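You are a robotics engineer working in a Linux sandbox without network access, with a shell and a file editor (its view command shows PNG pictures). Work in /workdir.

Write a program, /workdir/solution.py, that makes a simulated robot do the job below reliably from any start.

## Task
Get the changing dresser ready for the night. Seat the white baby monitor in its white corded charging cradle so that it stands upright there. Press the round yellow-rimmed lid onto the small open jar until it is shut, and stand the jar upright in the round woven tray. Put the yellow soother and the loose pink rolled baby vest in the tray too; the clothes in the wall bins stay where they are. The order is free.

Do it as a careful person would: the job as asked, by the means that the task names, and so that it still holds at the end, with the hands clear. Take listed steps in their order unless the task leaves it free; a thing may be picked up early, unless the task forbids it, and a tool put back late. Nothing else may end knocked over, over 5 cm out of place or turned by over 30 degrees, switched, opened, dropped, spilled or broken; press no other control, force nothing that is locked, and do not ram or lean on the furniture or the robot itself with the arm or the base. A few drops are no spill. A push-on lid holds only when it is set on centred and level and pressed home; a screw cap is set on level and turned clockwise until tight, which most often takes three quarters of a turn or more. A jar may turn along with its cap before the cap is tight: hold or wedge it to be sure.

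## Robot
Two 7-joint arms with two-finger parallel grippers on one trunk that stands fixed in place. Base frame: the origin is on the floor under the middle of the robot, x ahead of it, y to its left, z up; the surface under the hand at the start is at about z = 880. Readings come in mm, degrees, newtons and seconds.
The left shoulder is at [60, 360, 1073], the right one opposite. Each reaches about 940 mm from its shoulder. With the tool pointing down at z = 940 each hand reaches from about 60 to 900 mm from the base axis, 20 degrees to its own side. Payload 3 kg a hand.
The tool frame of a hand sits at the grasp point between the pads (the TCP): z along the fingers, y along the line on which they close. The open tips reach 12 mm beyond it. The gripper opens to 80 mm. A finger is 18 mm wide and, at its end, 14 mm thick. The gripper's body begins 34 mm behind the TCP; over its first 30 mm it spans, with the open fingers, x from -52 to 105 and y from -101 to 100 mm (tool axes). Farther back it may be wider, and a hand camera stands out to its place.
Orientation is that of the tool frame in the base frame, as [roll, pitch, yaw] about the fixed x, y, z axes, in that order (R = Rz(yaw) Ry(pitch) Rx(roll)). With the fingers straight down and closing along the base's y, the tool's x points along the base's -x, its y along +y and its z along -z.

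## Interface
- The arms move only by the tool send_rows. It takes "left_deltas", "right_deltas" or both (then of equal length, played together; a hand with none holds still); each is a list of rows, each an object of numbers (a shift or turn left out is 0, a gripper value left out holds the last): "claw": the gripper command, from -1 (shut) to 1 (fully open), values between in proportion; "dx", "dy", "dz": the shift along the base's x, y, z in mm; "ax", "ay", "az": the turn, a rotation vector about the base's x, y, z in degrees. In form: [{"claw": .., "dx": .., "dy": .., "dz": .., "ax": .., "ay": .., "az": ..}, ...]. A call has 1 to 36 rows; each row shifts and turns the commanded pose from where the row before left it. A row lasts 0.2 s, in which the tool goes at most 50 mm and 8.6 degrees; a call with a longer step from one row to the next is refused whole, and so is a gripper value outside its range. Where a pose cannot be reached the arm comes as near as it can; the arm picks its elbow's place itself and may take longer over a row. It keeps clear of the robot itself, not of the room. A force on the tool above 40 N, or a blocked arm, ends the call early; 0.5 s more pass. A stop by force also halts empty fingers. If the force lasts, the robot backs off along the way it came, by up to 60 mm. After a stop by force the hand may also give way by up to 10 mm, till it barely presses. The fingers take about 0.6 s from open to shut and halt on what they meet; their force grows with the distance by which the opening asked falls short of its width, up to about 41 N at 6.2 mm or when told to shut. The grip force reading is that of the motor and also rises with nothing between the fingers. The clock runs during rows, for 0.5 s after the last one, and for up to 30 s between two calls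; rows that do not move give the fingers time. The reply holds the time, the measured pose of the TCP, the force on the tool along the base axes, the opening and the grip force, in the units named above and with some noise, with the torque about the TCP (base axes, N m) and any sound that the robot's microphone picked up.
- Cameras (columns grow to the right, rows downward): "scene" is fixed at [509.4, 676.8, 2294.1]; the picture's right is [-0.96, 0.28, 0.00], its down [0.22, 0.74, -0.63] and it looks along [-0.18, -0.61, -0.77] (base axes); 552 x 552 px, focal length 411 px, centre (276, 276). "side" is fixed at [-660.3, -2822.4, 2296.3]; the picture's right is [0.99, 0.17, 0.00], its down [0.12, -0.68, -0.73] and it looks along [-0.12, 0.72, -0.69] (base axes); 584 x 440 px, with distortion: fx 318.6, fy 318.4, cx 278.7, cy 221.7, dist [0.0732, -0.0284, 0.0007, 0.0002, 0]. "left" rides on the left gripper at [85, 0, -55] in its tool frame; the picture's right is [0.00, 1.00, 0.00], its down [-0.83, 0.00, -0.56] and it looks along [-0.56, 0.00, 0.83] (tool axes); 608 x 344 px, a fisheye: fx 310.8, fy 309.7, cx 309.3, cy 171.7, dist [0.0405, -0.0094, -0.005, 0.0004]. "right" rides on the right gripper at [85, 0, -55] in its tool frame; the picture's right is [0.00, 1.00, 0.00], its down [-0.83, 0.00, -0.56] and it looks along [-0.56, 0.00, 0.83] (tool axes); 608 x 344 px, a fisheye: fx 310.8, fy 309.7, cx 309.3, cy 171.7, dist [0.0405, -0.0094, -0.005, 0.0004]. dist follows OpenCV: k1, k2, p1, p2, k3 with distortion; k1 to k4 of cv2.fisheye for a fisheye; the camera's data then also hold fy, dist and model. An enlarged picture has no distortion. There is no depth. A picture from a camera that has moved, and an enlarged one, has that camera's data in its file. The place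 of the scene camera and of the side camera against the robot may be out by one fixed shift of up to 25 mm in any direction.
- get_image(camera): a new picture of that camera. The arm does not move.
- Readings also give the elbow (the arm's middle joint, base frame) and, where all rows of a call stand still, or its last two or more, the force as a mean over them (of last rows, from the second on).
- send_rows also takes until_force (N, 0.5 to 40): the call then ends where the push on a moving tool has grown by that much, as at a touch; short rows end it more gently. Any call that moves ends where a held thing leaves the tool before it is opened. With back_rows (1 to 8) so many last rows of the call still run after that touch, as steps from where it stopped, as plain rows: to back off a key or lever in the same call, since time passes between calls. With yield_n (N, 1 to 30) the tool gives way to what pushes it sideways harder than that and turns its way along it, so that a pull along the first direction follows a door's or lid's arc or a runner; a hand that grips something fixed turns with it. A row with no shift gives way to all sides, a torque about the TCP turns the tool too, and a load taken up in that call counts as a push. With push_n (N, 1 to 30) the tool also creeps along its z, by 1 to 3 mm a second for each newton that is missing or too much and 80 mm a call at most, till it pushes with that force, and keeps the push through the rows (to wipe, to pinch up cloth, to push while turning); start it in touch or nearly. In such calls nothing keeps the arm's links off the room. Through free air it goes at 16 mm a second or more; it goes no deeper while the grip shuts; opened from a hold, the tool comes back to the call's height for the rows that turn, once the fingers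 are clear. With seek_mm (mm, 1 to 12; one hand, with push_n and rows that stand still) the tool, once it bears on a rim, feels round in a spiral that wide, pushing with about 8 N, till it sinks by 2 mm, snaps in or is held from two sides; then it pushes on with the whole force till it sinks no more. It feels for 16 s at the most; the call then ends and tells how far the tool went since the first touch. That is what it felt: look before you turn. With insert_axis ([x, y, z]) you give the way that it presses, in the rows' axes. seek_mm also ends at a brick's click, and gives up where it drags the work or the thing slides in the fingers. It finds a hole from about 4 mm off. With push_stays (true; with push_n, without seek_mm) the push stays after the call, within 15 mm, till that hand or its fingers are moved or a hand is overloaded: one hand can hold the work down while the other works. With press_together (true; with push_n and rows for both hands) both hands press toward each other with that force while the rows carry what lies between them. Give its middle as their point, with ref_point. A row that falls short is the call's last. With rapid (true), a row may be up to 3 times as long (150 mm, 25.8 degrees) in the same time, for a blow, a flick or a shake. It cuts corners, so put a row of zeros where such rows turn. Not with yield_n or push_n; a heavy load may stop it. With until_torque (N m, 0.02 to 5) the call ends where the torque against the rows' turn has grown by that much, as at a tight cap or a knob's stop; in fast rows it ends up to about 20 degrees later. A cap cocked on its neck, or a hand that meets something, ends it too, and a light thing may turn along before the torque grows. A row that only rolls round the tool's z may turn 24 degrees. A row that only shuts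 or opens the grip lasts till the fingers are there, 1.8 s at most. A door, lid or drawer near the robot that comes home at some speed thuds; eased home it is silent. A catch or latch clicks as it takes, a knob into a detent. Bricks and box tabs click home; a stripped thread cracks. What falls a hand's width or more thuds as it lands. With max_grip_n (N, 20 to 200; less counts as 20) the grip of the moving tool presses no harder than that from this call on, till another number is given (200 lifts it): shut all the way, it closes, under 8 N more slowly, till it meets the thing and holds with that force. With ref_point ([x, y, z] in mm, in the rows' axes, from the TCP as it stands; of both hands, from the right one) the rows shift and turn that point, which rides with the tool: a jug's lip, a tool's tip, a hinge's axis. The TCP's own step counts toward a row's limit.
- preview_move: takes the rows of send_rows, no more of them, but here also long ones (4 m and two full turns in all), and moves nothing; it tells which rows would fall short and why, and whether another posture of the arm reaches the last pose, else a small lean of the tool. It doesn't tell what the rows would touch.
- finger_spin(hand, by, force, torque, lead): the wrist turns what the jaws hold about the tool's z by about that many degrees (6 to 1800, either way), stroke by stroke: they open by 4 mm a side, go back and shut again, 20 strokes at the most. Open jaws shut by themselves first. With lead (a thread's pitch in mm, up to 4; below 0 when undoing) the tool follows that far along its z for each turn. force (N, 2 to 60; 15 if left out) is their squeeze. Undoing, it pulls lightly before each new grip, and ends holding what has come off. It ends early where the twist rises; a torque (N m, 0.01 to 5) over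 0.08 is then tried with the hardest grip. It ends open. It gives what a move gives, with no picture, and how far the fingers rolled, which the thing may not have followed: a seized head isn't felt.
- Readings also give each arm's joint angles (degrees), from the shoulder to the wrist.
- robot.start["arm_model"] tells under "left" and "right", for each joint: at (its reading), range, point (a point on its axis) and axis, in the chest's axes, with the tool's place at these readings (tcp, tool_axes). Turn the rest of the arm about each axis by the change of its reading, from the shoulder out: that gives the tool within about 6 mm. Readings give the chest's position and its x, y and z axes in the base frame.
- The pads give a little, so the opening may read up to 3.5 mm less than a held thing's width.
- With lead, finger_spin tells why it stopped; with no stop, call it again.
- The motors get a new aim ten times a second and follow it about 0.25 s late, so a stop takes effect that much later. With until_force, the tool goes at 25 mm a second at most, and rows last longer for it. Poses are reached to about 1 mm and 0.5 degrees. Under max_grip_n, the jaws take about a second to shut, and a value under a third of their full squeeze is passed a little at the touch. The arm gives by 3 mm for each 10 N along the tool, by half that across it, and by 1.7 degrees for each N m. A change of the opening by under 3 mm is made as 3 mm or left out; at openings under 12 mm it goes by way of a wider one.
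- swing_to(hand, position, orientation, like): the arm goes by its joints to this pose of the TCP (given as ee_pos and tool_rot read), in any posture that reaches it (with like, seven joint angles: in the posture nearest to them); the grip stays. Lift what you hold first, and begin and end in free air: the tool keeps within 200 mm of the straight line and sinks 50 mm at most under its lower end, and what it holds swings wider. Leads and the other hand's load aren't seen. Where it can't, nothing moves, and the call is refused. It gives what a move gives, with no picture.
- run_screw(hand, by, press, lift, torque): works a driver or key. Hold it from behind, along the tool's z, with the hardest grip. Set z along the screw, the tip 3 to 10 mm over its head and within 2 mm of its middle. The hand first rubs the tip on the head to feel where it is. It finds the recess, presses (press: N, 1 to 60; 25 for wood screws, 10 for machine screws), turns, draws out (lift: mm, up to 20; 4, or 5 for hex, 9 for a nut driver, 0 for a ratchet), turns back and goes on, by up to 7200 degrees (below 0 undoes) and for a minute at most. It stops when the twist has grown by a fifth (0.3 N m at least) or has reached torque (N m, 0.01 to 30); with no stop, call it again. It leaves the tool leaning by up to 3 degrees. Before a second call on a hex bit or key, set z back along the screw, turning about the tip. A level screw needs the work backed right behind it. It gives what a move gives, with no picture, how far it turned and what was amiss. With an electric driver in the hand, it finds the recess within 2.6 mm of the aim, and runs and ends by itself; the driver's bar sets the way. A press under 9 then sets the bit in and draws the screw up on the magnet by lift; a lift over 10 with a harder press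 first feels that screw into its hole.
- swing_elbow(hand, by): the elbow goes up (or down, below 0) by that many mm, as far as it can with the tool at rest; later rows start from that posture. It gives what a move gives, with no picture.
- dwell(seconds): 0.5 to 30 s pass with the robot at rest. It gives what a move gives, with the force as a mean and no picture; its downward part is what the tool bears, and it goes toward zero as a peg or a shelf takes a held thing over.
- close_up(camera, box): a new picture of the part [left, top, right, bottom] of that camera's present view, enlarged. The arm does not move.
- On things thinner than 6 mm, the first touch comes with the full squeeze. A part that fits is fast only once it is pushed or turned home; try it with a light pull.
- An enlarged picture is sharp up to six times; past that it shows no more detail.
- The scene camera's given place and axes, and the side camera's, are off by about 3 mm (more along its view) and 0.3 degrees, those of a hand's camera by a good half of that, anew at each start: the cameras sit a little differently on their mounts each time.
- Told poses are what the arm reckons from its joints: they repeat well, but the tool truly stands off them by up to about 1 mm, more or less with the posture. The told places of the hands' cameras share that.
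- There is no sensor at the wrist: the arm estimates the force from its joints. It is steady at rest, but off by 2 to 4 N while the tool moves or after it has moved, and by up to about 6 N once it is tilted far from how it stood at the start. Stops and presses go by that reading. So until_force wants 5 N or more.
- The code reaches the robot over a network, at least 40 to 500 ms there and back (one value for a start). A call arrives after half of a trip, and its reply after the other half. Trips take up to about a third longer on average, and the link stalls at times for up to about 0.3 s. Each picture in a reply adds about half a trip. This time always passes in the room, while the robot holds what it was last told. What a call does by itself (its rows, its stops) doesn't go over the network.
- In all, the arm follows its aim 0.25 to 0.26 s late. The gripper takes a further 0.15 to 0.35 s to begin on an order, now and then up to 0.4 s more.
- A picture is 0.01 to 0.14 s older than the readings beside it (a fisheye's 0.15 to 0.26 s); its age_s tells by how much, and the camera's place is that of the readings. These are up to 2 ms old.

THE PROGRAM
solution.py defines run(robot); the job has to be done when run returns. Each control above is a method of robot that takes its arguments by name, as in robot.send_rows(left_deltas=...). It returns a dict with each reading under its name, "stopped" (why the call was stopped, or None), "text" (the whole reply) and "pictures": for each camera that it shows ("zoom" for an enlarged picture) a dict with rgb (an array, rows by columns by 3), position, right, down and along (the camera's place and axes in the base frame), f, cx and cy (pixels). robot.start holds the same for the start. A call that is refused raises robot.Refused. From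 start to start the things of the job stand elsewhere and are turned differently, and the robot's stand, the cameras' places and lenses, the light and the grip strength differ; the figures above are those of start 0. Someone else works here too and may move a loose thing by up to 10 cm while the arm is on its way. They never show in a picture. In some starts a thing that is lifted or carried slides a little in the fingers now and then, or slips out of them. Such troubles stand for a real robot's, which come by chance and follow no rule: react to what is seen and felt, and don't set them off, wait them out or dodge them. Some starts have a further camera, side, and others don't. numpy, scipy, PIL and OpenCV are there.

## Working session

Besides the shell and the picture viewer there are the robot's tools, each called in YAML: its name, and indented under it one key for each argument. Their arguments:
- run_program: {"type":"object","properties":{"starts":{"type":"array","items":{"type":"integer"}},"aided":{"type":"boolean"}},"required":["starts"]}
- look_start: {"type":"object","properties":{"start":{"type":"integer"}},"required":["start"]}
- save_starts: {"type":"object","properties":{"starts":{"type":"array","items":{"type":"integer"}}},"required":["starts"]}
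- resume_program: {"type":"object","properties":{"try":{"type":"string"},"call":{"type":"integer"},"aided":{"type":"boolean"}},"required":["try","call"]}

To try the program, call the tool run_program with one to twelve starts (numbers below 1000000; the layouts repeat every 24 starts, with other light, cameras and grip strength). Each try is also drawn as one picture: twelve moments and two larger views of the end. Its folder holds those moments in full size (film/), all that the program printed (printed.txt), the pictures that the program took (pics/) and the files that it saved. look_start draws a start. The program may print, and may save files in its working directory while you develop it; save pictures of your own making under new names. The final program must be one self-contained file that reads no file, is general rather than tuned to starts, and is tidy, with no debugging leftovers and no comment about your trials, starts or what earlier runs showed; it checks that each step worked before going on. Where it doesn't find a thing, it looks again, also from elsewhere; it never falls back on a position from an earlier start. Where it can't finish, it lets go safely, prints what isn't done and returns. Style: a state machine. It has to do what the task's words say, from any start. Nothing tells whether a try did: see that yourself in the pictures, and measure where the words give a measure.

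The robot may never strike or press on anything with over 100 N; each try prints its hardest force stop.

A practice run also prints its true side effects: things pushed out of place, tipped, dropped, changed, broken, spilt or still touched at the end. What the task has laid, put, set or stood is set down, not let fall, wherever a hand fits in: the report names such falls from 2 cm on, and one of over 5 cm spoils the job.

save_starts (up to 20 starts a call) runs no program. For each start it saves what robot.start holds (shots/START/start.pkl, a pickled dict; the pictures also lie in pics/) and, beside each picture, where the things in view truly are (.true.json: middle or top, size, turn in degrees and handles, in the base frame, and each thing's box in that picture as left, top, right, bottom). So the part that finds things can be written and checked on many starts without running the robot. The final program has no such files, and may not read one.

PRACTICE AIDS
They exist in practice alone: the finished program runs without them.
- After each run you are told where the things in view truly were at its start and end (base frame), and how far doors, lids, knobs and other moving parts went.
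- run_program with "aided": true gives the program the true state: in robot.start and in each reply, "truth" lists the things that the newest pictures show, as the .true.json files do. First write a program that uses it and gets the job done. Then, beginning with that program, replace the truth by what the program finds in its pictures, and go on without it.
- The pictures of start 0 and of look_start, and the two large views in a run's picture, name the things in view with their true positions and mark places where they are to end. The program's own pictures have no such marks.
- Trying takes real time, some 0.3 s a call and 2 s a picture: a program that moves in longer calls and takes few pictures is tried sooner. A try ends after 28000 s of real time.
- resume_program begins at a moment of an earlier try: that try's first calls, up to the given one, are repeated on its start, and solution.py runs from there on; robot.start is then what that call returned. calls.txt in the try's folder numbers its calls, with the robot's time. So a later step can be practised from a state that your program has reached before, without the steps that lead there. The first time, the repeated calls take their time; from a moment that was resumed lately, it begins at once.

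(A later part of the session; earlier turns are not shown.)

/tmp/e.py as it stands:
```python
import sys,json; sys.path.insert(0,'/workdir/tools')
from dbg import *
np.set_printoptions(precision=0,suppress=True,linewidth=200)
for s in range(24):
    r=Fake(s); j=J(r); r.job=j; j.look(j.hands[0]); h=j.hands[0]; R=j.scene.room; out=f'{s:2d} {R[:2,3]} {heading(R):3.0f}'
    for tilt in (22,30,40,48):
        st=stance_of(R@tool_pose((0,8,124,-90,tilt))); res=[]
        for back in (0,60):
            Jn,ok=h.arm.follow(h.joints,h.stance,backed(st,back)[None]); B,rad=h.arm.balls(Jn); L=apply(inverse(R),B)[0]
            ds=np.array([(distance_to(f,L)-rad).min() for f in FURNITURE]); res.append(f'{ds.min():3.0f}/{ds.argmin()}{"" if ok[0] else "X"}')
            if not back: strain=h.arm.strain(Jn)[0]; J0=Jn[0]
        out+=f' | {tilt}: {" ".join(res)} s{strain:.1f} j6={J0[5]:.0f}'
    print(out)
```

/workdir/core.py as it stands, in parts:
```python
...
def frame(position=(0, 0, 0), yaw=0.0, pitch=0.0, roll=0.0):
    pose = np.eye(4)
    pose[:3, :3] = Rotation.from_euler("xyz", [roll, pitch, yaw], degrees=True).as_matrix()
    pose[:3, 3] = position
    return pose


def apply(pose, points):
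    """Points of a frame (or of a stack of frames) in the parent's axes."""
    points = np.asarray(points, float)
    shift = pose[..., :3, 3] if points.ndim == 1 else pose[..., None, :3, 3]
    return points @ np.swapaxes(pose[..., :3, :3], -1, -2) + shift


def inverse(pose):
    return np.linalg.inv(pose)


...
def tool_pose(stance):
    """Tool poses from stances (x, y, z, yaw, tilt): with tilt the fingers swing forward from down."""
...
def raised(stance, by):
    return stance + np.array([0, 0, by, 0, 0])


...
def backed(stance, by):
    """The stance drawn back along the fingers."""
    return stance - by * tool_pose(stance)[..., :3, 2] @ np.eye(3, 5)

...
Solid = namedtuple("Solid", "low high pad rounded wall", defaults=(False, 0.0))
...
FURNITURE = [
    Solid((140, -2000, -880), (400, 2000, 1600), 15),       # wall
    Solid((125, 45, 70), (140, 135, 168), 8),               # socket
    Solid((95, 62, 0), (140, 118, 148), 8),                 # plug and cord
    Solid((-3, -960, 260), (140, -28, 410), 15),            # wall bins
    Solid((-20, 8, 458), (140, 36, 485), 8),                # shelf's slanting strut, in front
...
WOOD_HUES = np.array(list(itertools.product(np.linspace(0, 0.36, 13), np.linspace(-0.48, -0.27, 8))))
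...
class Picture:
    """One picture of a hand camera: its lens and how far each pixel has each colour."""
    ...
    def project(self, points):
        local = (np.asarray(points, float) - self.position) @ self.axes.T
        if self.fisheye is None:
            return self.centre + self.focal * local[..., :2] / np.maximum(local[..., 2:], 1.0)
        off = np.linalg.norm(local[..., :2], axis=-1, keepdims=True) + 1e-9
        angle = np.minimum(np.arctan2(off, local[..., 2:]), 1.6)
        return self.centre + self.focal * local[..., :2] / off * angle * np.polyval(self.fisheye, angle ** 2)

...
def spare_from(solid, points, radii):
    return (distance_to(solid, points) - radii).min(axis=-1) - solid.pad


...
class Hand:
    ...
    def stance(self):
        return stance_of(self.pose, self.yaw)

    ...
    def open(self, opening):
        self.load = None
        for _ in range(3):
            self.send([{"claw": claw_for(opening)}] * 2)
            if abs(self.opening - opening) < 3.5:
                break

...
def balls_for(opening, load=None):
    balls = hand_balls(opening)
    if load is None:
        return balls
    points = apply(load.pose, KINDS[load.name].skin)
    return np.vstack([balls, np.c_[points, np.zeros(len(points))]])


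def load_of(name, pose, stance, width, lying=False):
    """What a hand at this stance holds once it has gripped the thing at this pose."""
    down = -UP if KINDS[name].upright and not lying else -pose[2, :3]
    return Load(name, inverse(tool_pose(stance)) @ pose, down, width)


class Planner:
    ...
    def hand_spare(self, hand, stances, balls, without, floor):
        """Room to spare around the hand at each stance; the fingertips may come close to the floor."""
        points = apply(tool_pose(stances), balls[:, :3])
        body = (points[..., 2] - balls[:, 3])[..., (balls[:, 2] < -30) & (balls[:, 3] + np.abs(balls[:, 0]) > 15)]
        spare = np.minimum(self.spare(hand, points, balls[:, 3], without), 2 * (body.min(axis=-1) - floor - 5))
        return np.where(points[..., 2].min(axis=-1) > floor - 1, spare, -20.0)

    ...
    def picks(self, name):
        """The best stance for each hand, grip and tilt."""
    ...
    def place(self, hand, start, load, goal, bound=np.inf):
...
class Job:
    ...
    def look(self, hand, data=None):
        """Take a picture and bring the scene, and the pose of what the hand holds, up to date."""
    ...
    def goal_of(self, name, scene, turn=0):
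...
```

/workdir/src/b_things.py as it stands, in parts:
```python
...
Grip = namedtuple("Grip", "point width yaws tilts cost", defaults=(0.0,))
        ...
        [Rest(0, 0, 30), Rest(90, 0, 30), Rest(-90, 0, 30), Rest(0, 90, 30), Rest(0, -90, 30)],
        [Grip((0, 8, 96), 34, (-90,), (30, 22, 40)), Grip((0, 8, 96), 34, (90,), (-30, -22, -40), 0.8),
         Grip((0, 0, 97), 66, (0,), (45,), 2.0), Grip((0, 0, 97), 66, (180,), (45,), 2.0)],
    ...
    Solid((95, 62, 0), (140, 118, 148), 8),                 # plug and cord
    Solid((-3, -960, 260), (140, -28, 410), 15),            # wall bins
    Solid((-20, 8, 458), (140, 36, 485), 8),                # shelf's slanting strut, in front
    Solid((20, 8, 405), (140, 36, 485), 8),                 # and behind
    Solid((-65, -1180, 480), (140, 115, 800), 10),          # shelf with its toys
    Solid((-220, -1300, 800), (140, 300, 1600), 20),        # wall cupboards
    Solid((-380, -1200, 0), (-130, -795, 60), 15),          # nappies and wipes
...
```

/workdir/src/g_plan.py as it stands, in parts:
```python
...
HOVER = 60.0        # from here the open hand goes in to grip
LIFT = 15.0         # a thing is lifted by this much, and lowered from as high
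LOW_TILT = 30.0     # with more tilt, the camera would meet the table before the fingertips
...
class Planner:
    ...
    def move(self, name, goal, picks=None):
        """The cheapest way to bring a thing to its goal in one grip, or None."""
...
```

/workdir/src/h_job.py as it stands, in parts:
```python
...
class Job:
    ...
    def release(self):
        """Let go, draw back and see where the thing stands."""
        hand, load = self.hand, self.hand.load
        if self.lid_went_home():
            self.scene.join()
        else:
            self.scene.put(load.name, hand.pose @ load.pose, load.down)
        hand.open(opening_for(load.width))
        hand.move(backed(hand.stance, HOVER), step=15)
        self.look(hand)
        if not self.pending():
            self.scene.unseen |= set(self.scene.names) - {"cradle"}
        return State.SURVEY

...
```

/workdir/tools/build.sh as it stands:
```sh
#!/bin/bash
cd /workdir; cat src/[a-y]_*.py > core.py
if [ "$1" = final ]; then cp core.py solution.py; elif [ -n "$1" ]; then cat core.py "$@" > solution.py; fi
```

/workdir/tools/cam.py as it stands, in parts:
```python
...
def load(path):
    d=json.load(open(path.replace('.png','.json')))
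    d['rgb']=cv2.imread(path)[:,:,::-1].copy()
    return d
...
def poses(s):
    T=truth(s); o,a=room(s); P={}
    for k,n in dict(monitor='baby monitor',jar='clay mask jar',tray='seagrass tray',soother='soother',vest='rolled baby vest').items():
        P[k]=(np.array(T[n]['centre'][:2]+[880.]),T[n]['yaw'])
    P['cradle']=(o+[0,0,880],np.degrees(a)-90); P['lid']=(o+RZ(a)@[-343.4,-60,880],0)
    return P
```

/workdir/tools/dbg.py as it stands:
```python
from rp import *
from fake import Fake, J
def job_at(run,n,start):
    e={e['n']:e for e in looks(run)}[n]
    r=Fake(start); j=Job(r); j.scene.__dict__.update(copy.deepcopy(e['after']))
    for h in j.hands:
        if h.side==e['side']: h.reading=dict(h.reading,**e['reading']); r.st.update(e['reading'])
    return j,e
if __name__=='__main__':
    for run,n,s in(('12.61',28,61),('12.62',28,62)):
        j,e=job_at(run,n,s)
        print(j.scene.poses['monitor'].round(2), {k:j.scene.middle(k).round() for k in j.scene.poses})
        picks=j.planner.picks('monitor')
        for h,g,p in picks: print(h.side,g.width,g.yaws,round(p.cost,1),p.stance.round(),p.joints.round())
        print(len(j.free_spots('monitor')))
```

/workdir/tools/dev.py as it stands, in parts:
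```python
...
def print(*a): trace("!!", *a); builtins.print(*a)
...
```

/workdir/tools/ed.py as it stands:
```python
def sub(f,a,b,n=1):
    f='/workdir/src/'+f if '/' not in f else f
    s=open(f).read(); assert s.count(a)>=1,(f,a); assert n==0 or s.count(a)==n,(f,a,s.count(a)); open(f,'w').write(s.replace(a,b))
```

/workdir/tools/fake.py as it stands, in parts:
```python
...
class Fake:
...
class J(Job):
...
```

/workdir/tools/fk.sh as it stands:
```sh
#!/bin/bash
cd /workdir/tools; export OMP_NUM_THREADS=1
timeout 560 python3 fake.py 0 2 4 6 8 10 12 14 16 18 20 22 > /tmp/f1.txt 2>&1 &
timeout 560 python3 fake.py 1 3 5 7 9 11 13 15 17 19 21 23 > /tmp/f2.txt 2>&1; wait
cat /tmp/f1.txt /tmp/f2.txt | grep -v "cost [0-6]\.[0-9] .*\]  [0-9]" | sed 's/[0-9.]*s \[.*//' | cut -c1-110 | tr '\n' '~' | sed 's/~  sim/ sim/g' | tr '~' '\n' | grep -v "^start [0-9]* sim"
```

run_program:
  starts: [319]
  aided: true

```text
start 319: the program ran to its end; ended at 13 s after 11 calls; force stops 0; side effects: none; picture: runs/027_start319/film.png
truly, at the start (base frame, mm): baby monitor middle [511.0, -67.0, 951.0], turned 49.0 degrees; monitor cradle seat top [667.0, 124.0, 908.0], turned -92.0 degrees; shaver charger middle [-1760.0, -2336.0, 875.0], turned 88.0 degrees; clay mask jar middle [302.0, 233.0, 905.0], turned -83.0 degrees; seagrass tray middle [601.0, -373.0, 904.0], turned 114.0 degrees; soother middle [311.0, -107.0, 895.0], turned -73.0 degrees; rolled baby vest middle [264.0, -284.0, 902.0], turned -95.0 degrees; week rack monday bin middle [708.0, 29.0, 1194.0], turned to -0.0 degrees (shut 0.0, open 48.0); week rack wednesday bin middle [699.0, -235.0, 1194.0], turned to -0.0 degrees (shut 0.0, open 48.0); rolled baby leggings middle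 [725.0, 1.0, 1178.0], turned -92.0 degrees; week rack thursday bin middle [695.0, -367.0, 1194.0], turned to -0.0 degrees (shut 0.0, open 48.0); rolled baby leggings middle [717.0, -263.0, 1178.0], turned -92.0 degrees; rolled baby vest middle [714.0, -340.0, 1178.0], turned -92.0 degrees; rolled baby vest middle [718.0, -208.0, 1178.0], turned -92.0 degrees; rolled baby leggings middle [712.0, -395.0, 1178.0], turned -92.0 degrees; week rack tuesday bin middle [704.0, -103.0, 1194.0], turned to -0.0 degrees (shut 0.0, open 48.0)
truly, at the end (base frame, mm): baby monitor middle [511.0, -67.0, 951.0], turned 49.0 degrees; monitor cradle seat top [667.0, 124.0, 908.0], turned -92.0 degrees; shaver charger middle [-1760.0, -2336.0, 875.0], turned 88.0 degrees; clay mask jar middle [302.0, 233.0, 905.0], turned -83.0 degrees; seagrass tray middle [601.0, -373.0, 904.0], turned 114.0 degrees; soother middle [311.0, -107.0, 895.0], turned -73.0 degrees; rolled baby vest middle [264.0, -284.0, 902.0], turned -95.0 degrees; week rack monday bin middle [708.0, 29.0, 1194.0], turned to -0.0 degrees (shut 0.0, open 48.0); rolled used nappy middle [319.0, -684.0, 905.0], turned 28.0 degrees; teddy bear middle [698.0, 113.0, 1503.0], turned -92.0 degrees; rolled baby leggings middle [725.0, 1.0, 1178.0], turned -92.0 degrees; monitor cradle plug middle [788.0, 210.0, 1000.0], turned -92.0 degrees; rolled used nappy middle [409.0, -687.0, 905.0], turned -2.0 degrees; lid middle [322.0, 76.0, 885.0], turned -2.0 degrees; monitor cradle middle [667.0, 124.0, 910.0], turned -92.0 degrees; week rack friday bin middle [690.0, -499.0, 1194.0], turned to -0.0 degrees (shut 0.0, open 48.0)
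truly, parts that move: week rack monday bin turns from 0 (shut) to 48 (open) degrees: -0 at the start, -0 to -0 on the way, -0 at the end; week rack wednesday bin turns from 0 (shut) to 48 (open) degrees: -0 at the start, -0 to -0 on the way, -0 at the end; week rack thursday bin turns from 0 (shut) to 48 (open) degrees: -0 at the start, -0 to -0 on the way, -0 at the end; week rack tuesday bin turns from 0 (shut) to 48 (open) degrees: -0 at the start, -0 to -0 on the way, -0 at the end; week rack friday bin turns from 0 (shut) to 48 (open) degrees: -0 at the start, -0 to -0 on the way, -0 at the end
[[0.9994, 0.0352, 0.0, 665.4547], [-0.0352, 0.9994, 0.0, 122.9006], [0.0, 0.0, 1.0, 880.0], [0.0, 0.0, 0.0, 1.0]]
[ 1.24242055 -1.17350012  1.53687014]
```

```bash
cd /workdir && cat > /tmp/d.py <<'EOF'
import sys,json; sys.path.insert(0,'/workdir/tools')
from dbg import *
R=frame((667,124,880),-2); ims=[]
def box(im,p,s,k=1,c=(0,0,255)):
    C=np.array(list(itertools.product(*zip(s.low,s.high))),float)
    for a,b in itertools.combinations(C,2):
        if (a!=b).sum()==1:
            cv2.polylines(im,[((p.project(apply(R,np.linspace(a,b,20)))+.5)*k).round().astype(np.int32)],False,c,1,cv2.LINE_AA)
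for f in sorted(glob.glob('/workdir/runs/027_start319/pics/*zoom*.png')):
    d=json.load(open(f[:-3]+'json')); d['rgb']=cv2.imread(f)[:,:,::-1]; p=Picture(d,WOOD_HUES); im=cv2.imread(f)
    box(im,p,Solid((8,-960,264),(140,-28,402),0)); box(im,p,FURNITURE[4],1,(255,0,0)); box(im,p,FURNITURE[5],1,(255,0,0)); box(im,p,FURNITURE[6],1,(0,255,0))
    ims.append(im)
cv2.imwrite('/workdir/view/a.jpg',np.hstack(ims))
EOF
OMP_NUM_THREADS=1 python3 /tmp/d.py
```

```text
(no output)
```

View /workdir/view/a.jpg

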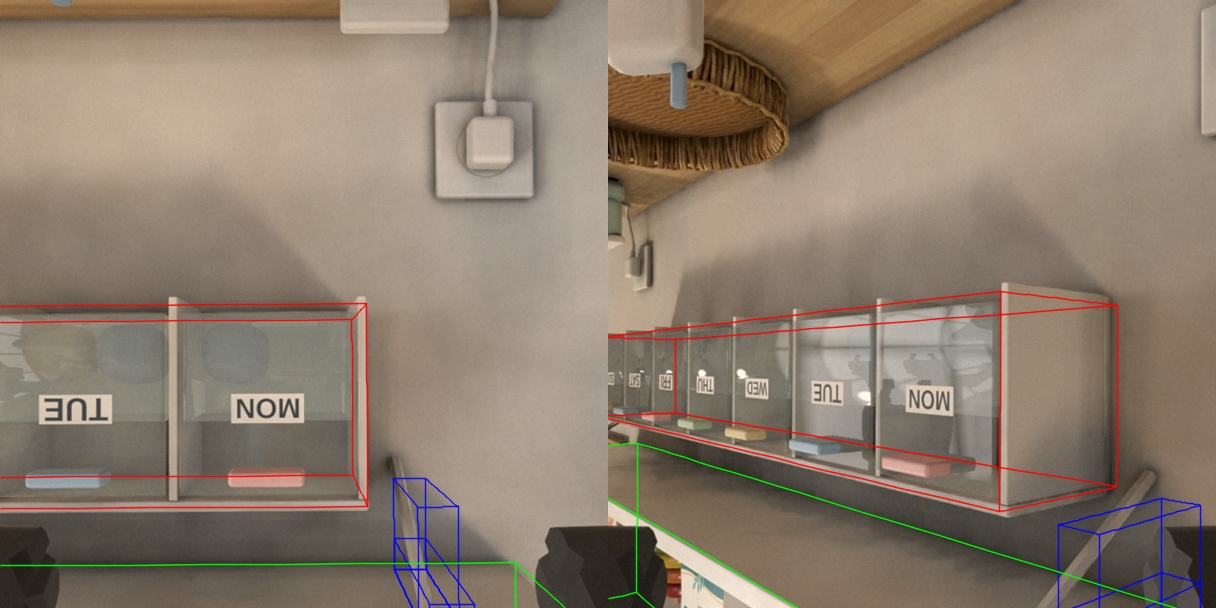

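```bash
cd /workdir && cat > /tmp/e11.py <<'EOF'
import sys; sys.path.insert(0,'/workdir/tools')
from ed import sub
sub('b_things.py','''    Solid((-3, -960, 260), (140, -28, 410), 15),            # wall bins
    Solid((-20, 8, 458), (140, 36, 485), 8),                # shelf's slanting strut, in front
    Solid((20, 8, 405), (140, 36, 485), 8),                 # and behind
    Solid((-65, -1180, 480), (140, 115, 800), 10),          # shelf with its toys
''','''    Solid((8, -960, 258), (140, -28, 405), 6),              # wall bins
    Solid((-3, -960, 260), (140, -68, 410), 15),            # with their handles
    Solid((-20, 3, 458), (140, 18, 485), 6),                # shelf's slanting strut, in front
    Solid((20, 3, 385), (140, 18, 485), 6),                 # and behind
    Solid((-65, -1180, 480), (140, 115, 500), 6),           # shelf
    Solid((-65, -1180, 515), (140, 115, 800), 20),          # toys on it
''')
sub('b_things.py','[Grip((0, 8, 96), 34, (-90,), (30, 22, 40)), Grip((0, 8, 96), 34, (90,), (-30, -22, -40), 0.8),','[Grip((0, 11, 96), 34, (-90,), (30, 22, 40)), Grip((0, 11, 96), 34, (90,), (-30, -22, -40), 0.8),')
EOF
python3 /tmp/e11.py && tools/build.sh && OMP_NUM_THREADS=1 timeout 300 python3 /tmp/e.py | cut -c1-110; tools/fk.sh >/dev/null; cat /tmp/f1.txt /tmp/f2.txt | grep -E "start|monitor|CARRY|Not|norou|UNRE" | cut -c1-100 | tr '\n' '~' | sed 's/\(start [0-9]*\)~/\1/g' | tr '~' '\n'
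```

```text
 0 [842. 197.]  -3 | 22:  54/3  34/7X s0.0 j6=80 | 30:  61/3  34/7 s0.0 j6=79 | 40:  66/6  42/7 s0.0 j6=79 | 4
 1 [687. 221.]  -0 | 22:  31/3  20/7 s0.0 j6=57 | 30:  30/3  19/5 s0.0 j6=60 | 40:  25/6  17/7 s0.0 j6=65 | 48
 2 [703.  94.]  -6 | 22:  52/3  29/7 s0.0 j6=57 | 30:  52/3  26/7 s0.0 j6=57 | 40:  47/6  32/7 s0.0 j6=59 | 48
 3 [679. 181.]  -2 | 22:  34/3  21/7 s0.0 j6=56 | 30:  32/3  20/7 s0.0 j6=59 | 40:  27/6  19/7 s0.0 j6=64 | 48
 4 [682. 143.]  -5 | 22:  40/3  23/7 s0.0 j6=56 | 30:  38/3  22/7 s0.0 j6=58 | 40:  33/6  25/7 s0.0 j6=62 | 48
 5 [757. 163.]  -5 | 22:  43/3  24/7 s0.0 j6=64 | 30:  44/3  24/7 s0.0 j6=65 | 40:  43/6  31/7 s0.0 j6=68 | 48
 6 [690. 108.]  -4 | 22:  48/3  27/7 s0.0 j6=56 | 30:  46/3  24/7 s0.0 j6=57 | 40:  40/6  30/7 s0.0 j6=60 | 48
 7 [667. 124.]  -2 | 22:  47/3  27/7 s0.0 j6=53 | 30:  44/3  24/7 s0.0 j6=54 | 40:  37/6  26/7 s0.0 j6=58 | 48
 8 [657. 276.]   5 | 22:  29/3  20/7 s0.0 j6=55 | 30:  26/3  18/5 s0.0 j6=58 | 40:  21/6  11/7 s0.0 j6=64 | 48
 9 [703. 295.]   6 | 22:  34/3  21/7 s0.0 j6=57 | 30:  33/3  20/7 s0.0 j6=59 | 40:  29/6  20/7 s0.0 j6=64 | 48
10 [648. 229.]   6 | 22:  39/3  24/7 s0.0 j6=51 | 30:  34/3  22/7 s0.0 j6=54 | 40:  27/6  16/7 s0.0 j6=59 | 48
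11 [702. 170.]   2 | 22:  47/3  27/7 s0.0 j6=55 | 30:  45/3  24/7 s0.0 j6=56 | 40:  38/6  28/7 s0.0 j6=60 | 48
12 [717. 171.]   1 | 22:  46/3  26/7 s0.0 j6=57 | 30:  44/3  24/7 s0.0 j6=58 | 40:  39/6  30/7 s0.0 j6=62 | 48
13 [672. 171.]  -1 | 22:  38/3  23/7 s0.0 j6=55 | 30:  35/3  21/7 s0.0 j6=57 | 40:  29/6  20/7 s0.0 j6=62 | 48
14 [656. 247.]   6 | 22:  39/3  24/7 s0.0 j6=52 | 30:  35/3  22/7 s0.0 j6=54 | 40:  29/6  17/7 s0.0 j6=58 | 48
15 [641. 208.]   3 | 22:  37/3  23/7 s0.0 j6=52 | 30:  33/3  21/7 s0.0 j6=54 | 40:  26/6  15/7 s0.0 j6=59 | 48
16 [738. 240.]   6 | 22:  48/3  27/7 s0.0 j6=57 | 30:  48/3  25/7 s0.0 j6=58 | 40:  43/6  31/7 s0.0 j6=60 | 48
17 [880. 197.]  -5 | 22:  76/3X  82/3X s0.1 j6=92 | 30:  82/3X  82/3X s0.1 j6=91 | 40: 104/6X  99/3X s0.0 j6=8
18 [685. 276.]   6 | 22:  32/3  21/7 s0.0 j6=56 | 30:  29/3  20/7 s0.0 j6=59 | 40:  24/6  16/7 s0.0 j6=64 | 48
19 [739. 204.]  -1 | 22:  43/3  24/7 s0.0 j6=60 | 30:  43/3  23/7 s0.0 j6=61 | 40:  41/6  30/7 s0.0 j6=64 | 48
20 [664. 216.]   2 | 22:  35/3  22/7 s0.0 j6=54 | 30:  32/3  21/7 s0.0 j6=57 | 40:  26/6  16/7 s0.0 j6=62 | 48
21 [659. 210.]   3 | 22:  37/3  23/7 s0.0 j6=53 | 30:  33/3  21/7 s0.0 j6=56 | 40:  26/6  16/7 s0.0 j6=61 | 48
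22 [674. 304.]   6 | 22:  23/3  16/5 s0.0 j6=58 | 30:  21/3  13/5 s0.0 j6=61 | 40:  17/6   9/7 s0.0 j6=68 | 48
23 [657. 285.]   7 | 22:  30/3  21/7 s0.0 j6=54 | 30:  26/3  19/5 s0.0 j6=57 | 40:  20/6  11/7 s0.0 j6=64 | 48
start 0  monitor  left   cost 5.2 w34 [675  50 976  65  30] -> [ 843  208 1004  -93   30]  0.2s [ 13 -16   
   UNREACHED left [ 799.  241. 1056.  -93.   30.] [[-26.  48.  47.  67.  -3.  73. -84.]]
start 2  monitor  left   cost 5.2 w34 [ 462  191  976 -137   22] -> [ 704  105 1004  -96   22]  0.2s [  4 -
   UNREACHED left [ 553.  143. 1060.  -96.   22.] [[ 119.   10. -104.  124.   38.   60. -100.]]
start 4  monitor  left   cost 2.9 w34 [452  -7 976 -48  22] -> [ 683  154 1004  -95   22]  0.3s [ 26 -37   
start 6  monitor  left   cost 4.4 w66 [600  31 977  -9  45] -> [ 690  108 1005   -4   45]  0.2s [ 26 -32  1
start 8  monitor  left   cost 2.7 w34 [555 186 976 -36  22] -> [ 656  287 1004  -85   22]  0.2s [ 14 -48   
start 10  monitor  left   cost 6.6 w34 [ 405 -161  976 -182   22] -> [ 647  240 1004  -84   22]  0.3s [ 12 -
start 12  monitor  left   cost 2.6 w34 [563  38 976 -75  22] -> [ 717  182 1004  -89   22]  0.2s [  9 -67 -1
start 14  monitor  left   cost 2.6 w34 [492 208 976  29  22] -> [ 655  258 1004  -84   22]  0.3s [ 14 -45  1
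start 16  monitor  left   cost 6.3 w34 [ 494   56  976 -146   30] -> [ 737  251 1004  -84   30]  0.5s [  9 -
start 18  monitor  left   cost 3.6 w34 [448 203 976 -33  22] -> [ 684  287 1004  -84   22]  0.2s [ 14 -42   
start 20  monitor  left   cost 2.7 w34 [ 548  234  976 -118   22] -> [ 664  227 1004  -88   22]  0.1s [ 14 -
start 22  monitor  left   cost 4.2 w34 [461 210 976 -80  22] -> [ 673  315 1004  -84   22]  0.2s [ 41 -47 -1
start 1  monitor  left   cost 7.1 w66 [627 -64 977   7  45] -> [ 435  -32  977 -135   45] STAGE 0.8s [ 11 -
  monitor  left   cost 3.0 w34 [427 -24 976 -45  22] -> [ 687  232 1004  -90   22]  0.2s [ 32 -14  2
start 3  monitor  left   cost 5.0 w34 [ 492  257  976 -148   22] -> [ 679  192 1004  -92   22]  0.2s [ 20 -
start 5  monitor  left   cost 3.8 w34 [ 356 -135  976 -112   22] -> [ 758  174 1004  -95   22]  0.2s [  9 -
start 7  monitor  left   cost 3.9 w34 [504 -75 976  49  22] -> [ 667  135 1004  -92   22]  0.2s [ 26 -35  1
start 9  monitor  left   cost 2.5 w34 [603 121 976 -49  22] -> [ 702  306 1004  -84   22]  0.3s [ 10 -41   
start 11  monitor  right  cost 2.7 w34 [512  16 976  61  22] -> [552 -29 976 -43  22] STAGE 1.0s [ 22 -41  -
  monitor  left   cost 2.7 w34 [552 -29 976 -43  22] -> [ 702  181 1004  -88   22]  0.2s [ 16 -69 -2
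start 13  monitor  left   cost 2.9 w34 [479  54 976 -46  22] -> [ 672  182 1004  -91   22]  0.2s [ 22 -40  1
start 15   UNREACHED right [ 301. -358. 1051.  -55.   10.] [[-32. -79.  36. 171.  31.  78.  30.]]
  monitor  left   cost 3.8 w34 [341 280 976  64  22] -> [ 640  219 1004  -87   22]  0.2s [  8 -66 -1
start 17  monitor  right  cost 4.2 w34 [697  12 976 -42 -22] -> [503 -67 976  85 -22] STAGE 0.8s [  2 -17  1
  monitor  left   cost 9.2 w66 [502 -78 977  -5  45] -> [ 880  197 1005   -5   45]  0.2s [  0 -64 -1
start 19  monitor  left   cost 2.7 w34 [351  76 976  -3  22] -> [ 739  215 1004  -91   22]  0.2s [ 21 -32   
start 21  monitor  left   cost 4.5 w34 [ 474  235  976 -149   22] -> [ 658  221 1004  -87   22]  0.2s [ 22 -
start 23  monitor  left   cost 5.6 w34 [346 106 976 -38  30] -> [ 656  296 1004  -83   30]  0.4s [ 30 -46  -
```

```bash
cd /workdir && cat > /tmp/e12.py <<'EOF'
import sys; sys.path.insert(0,'/workdir/tools')
from ed import sub
sub('b_things.py','''[Grip((0, 11, 96), 34, (-90,), (30, 22, 40)), Grip((0, 11, 96), 34, (90,), (-30, -22, -40), 0.8),
''','''[Grip((0, 11, 96), 34, (-90,), (30,)), Grip((0, 11, 96), 34, (-90,), (22, 40), 0.7),
         Grip((0, 11, 96), 34, (90,), (-30, -22, -40), 0.8),
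''')
sub('g_plan.py','''LIFT = 15.0 ''','''RETREAT = 50.0      # the hand draws back by this much from what it has let go
LIFT = 15.0 ''')
sub('h_job.py','hand.move(backed(hand.stance, HOVER), step=15)','hand.move(backed(hand.stance, RETREAT), step=15)')
EOF
python3 /tmp/e12.py && tools/build.sh && tools/fk.sh >/dev/null; cat /tmp/f1.txt /tmp/f2.txt | grep -E "start|monitor|CARRY|Not|norou|UNRE|STAGE" | cut -c1-90 | sed 's/  [0-9.]*s.*//' | tr '\n' '~' | sed 's/\(start [0-9]*\)~/\1/g' | tr '~' '\n'; tools/build.sh tools/dev.py
```

```text
start 0  monitor  left   cost 5.2 w34 [675  50 976  65  30] -> [ 843  208 1004  -93   30]
start 2  monitor  left   cost 5.9 w34 [ 462  191  976 -137   22] -> [ 704  105 1004  -96   22]  0
   UNREACHED left [ 552.  139. 1050.  -96.   22.] [[ 97.  -7. -77. 126.  18.  51. -87.]]
start 4  monitor  left   cost 3.6 w34 [452  -7 976 -48  22] -> [ 683  154 1004  -95   22]
start 6  monitor  left   cost 4.4 w66 [600  31 977  -9  45] -> [ 690  108 1005   -4   45]
start 8  monitor  left   cost 3.4 w34 [555 186 976 -36  22] -> [ 656  287 1004  -85   22]
  jar      left   cost 1.8 w62 [310 336 910 -10 -15] -> [475  59 910 -10 -15] STAGE 1.0s [
start 10  monitor  left   cost 7.4 w34 [ 405 -161  976 -182   22] -> [ 647  240 1004  -84   22]  0
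start 12  monitor  left   cost 3.3 w34 [563  38 976 -75  22] -> [ 717  182 1004  -89   22]
start 14  monitor  left   cost 3.3 w34 [492 208 976  29  22] -> [ 655  258 1004  -84   22]
start 16  monitor  left   cost 6.3 w34 [ 494   56  976 -146   30] -> [ 737  251 1004  -84   30]  0
  jar      left   cost 1.8 w62 [703  75 910 -25  15] -> [409   7 910  -5  15] STAGE 1.2s [
start 18  monitor  left   cost 4.3 w34 [448 203 976 -33  22] -> [ 684  287 1004  -84   22]
start 20  monitor  left   cost 3.4 w34 [ 548  234  976 -118   22] -> [ 664  227 1004  -88   22]  0
  jar      left   cost 1.7 w62 [313 310 910  -9 -15] -> [467 119 910  -9 -15] STAGE 1.1s [
start 22  monitor  left   cost 4.9 w34 [461 210 976 -80  22] -> [ 673  315 1004  -84   22]
start 1  monitor  left   cost 7.1 w66 [627 -64 977   7  45] -> [ 435  -32  977 -135   45] STAGE 0
  monitor  left   cost 3.7 w34 [427 -24 976 -45  22] -> [ 687  232 1004  -90   22]
start 3  monitor  left   cost 5.7 w34 [ 492  257  976 -148   22] -> [ 679  192 1004  -92   22]  0
start 5  monitor  left   cost 4.5 w34 [ 356 -135  976 -112   22] -> [ 758  174 1004  -95   22]  0
start 7  monitor  left   cost 4.6 w34 [504 -75 976  49  22] -> [ 667  135 1004  -92   22]
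start 9  monitor  left   cost 3.2 w34 [603 121 976 -49  22] -> [ 702  306 1004  -84   22]
start 11  jar      right  cost 3.2 w62 [644  39 910 211 -15] -> [363 -99 910  71 -15] STAGE 1.3s [
  monitor  left   cost 3.4 w34 [ 512   16  976 -119  -22] -> [508  28 976  92 -22] STAGE 1
  monitor  left   cost 3.2 w34 [508  28 976 -88  22] -> [ 702  181 1004  -88   22]
start 13  monitor  left   cost 3.6 w34 [479  54 976 -46  22] -> [ 672  182 1004  -91   22]
start 15   UNREACHED right [ 301. -358. 1051.  -55.   10.] [[-32. -79.  36. 171.  31.  78.  30.]]
  monitor  left   cost 4.5 w34 [341 280 976  64  22] -> [ 640  219 1004  -87   22]
start 17  jar      left   cost 1.8 w62 [862 315 910 -62  15] -> [513  31 910 -62  15] STAGE 0.8s [
  monitor  right  cost 4.2 w34 [697  12 976 -42 -22] -> [503 -67 976  85 -22] STAGE 0.6s [
  monitor  left   cost 9.2 w66 [502 -78 977  -5  45] -> [ 880  197 1005   -5   45]
start 19  monitor  left   cost 3.4 w34 [351  76 976  -3  22] -> [ 739  215 1004  -91   22]
start 21  monitor  left   cost 5.2 w34 [ 474  235  976 -149   22] -> [ 658  221 1004  -87   22]  0
start 23  monitor  left   cost 5.6 w34 [346 106 976 -38  30] -> [ 656  296 1004  -83   30]
```

```bash
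cd /workdir && cat > /tmp/f.py <<'EOF'
import sys,json; sys.path.insert(0,'/workdir/tools')
from dbg import *
np.set_printoptions(precision=0,suppress=True,linewidth=200)
for s in (9,12,19):
    r=Fake(s); j=J(r); r.job=j; j.look(j.hands[0]); h=j.hands[0]; R=j.scene.room; P=j.planner
    for hand,g,p in P.picks('monitor'):
        if hand is h and g.yaws==(-90,):
            load=load_of('monitor',j.scene.poses['monitor'],p.stance,34); pl=P.place(h,p,load,j.goal_of('monitor',j.scene))
            e=pl.stance; col=np.array([e,raised(e,LIFT),backed(e,30),backed(e,60)]); B=balls_for(68,load)
            pts=apply(inverse(R),apply(tool_pose(col),B[:,:3])); 
            print(s,p.stance[4],round(p.cost,2),round(pl.cost,2),P.hand_spare(h,col,B,('monitor','cradle'),908),[int(spare_from(f,pts,B[:,3]).min()) for f in FURNITURE])
EOF
OMP_NUM_THREADS=1 timeout 300 python3 /tmp/f.py
```

```text
9 29.999999999999996 1.3 2.94 [ 5. 12. 13. 23.] [23, 15, 4, 35, 61, 104, 65, 50, 68, 344, 755, 832, 289]
9 22.0 1.54 1.66 [12. 15. 16. 21.] [22, 15, 11, 25, 51, 65, 36, 20, 41, 326, 755, 832, 327]Traceback (most recent call last):
  File "/tmp/f.py", line 9, in <module>
    e=pl.stance; col=np.array([e,raised(e,LIFT),backed(e,30),backed(e,60)]); B=balls_for(68,load)
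      ^^^^^^^^^
AttributeError: 'NoneType' object has no attribute 'stance'
```

```bash
cd /workdir && cat > /tmp/e13.py <<'EOF'
import sys; sys.path.insert(0,'/workdir/tools')
from ed import sub
sub('b_things.py','''[Grip((0, 11, 96), 34, (-90,), (30,)), Grip((0, 11, 96), 34, (-90,), (22, 40), 0.7),
         Grip((0, 11, 96), 34, (90,), (-30, -22, -40), 0.8),
''','''[Grip((0, 10, 96), 34, (-90,), (25, 32, 40)), Grip((0, 10, 96), 34, (90,), (-22, -30, -40), 0.8),
''')
EOF
python3 /tmp/e13.py && tools/build.sh && tools/fk.sh >/dev/null; cat /tmp/f1.txt /tmp/f2.txt | grep -E "start|monitor|CARRY|Not|norou|UNRE|STAGE" | cut -c1-90 | sed 's/  [0-9.]*s.*//' | tr '\n' '~' | sed 's/\(start [0-9]*\)~/\1/g' | tr '~' '\n' | grep -v "cost [0-5].*25]"; tools/build.sh tools/dev.py
```

```text
start 0  monitor  left   cost 5.6 w34 [676  51 976  65  32] -> [ 843  207 1004  -93   32]
start 6  monitor  left   cost 4.4 w66 [600  31 977  -9  45] -> [ 690  108 1005   -4   45]
  jar      left   cost 1.8 w62 [310 336 910 -10 -15] -> [475  59 910 -10 -15] STAGE 1.0s [
start 10  monitor  left   cost 6.7 w34 [ 404 -161  976 -182   32] -> [ 647  239 1004  -84   32]  0
  jar      left   cost 1.8 w62 [703  75 910 -25  15] -> [409   7 910  -5  15] STAGE 1.2s [
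  jar      left   cost 1.7 w62 [313 310 910  -9 -15] -> [467 119 910  -9 -15] STAGE 1.1s [
start 1  monitor  left   cost 7.1 w66 [627 -64 977   7  45] -> [ 435  -32  977 -135   45] STAGE 0
start 3  monitor  left   cost 5.8 w34 [ 491  256  976 -148   32] -> [ 679  191 1004  -92   32]  0
start 11  jar      right  cost 3.2 w62 [644  39 910 211 -15] -> [363 -99 910  71 -15] STAGE 1.4s [
start 15   UNREACHED right [ 301. -358. 1051.  -55.   10.] [[-32. -79.  36. 171.  31.  78.  30.]]
  monitor  left   cost 5.6 w34 [342 281 976  64  32] -> [ 640  218 1004  -87   32]
start 17  jar      left   cost 1.8 w62 [862 315 910 -62  15] -> [513  31 910 -62  15] STAGE 0.7s [
  monitor  right  cost 4.0 w34 [696  12 976 -42 -22] -> [503 -68 976  85 -22] STAGE 0.6s [
  monitor  left   cost 9.2 w66 [502 -78 977  -5  45] -> [ 880  197 1005   -5   45]
start 23  monitor  left   cost 8.1 w66 [355  99 977  52  45] -> [ 657  285 1005    7   45]
```

```bash
cd /workdir && sed -i 's/(-90,), (25, 32, 40))/(-90,), (25, 30, 40))/' src/b_things.py && tools/build.sh tools/dev.py && cd tools && OMP_NUM_THREADS=1 timeout 200 python3 fake.py 23 10 | grep -E "monitor|CARRY|UNRE" | cut -c1-100
```

```text
  monitor  left   cost 5.5 w34 [347 105 976 -38  30] -> [ 656  295 1004  -83   30]  0.3s [ 30 -46  -
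  monitor  right  cost 7.4 w66 [ 394 -161  977  -92   45] -> [ 648  229 1005    6   45]  0.3s [ -4 -
```

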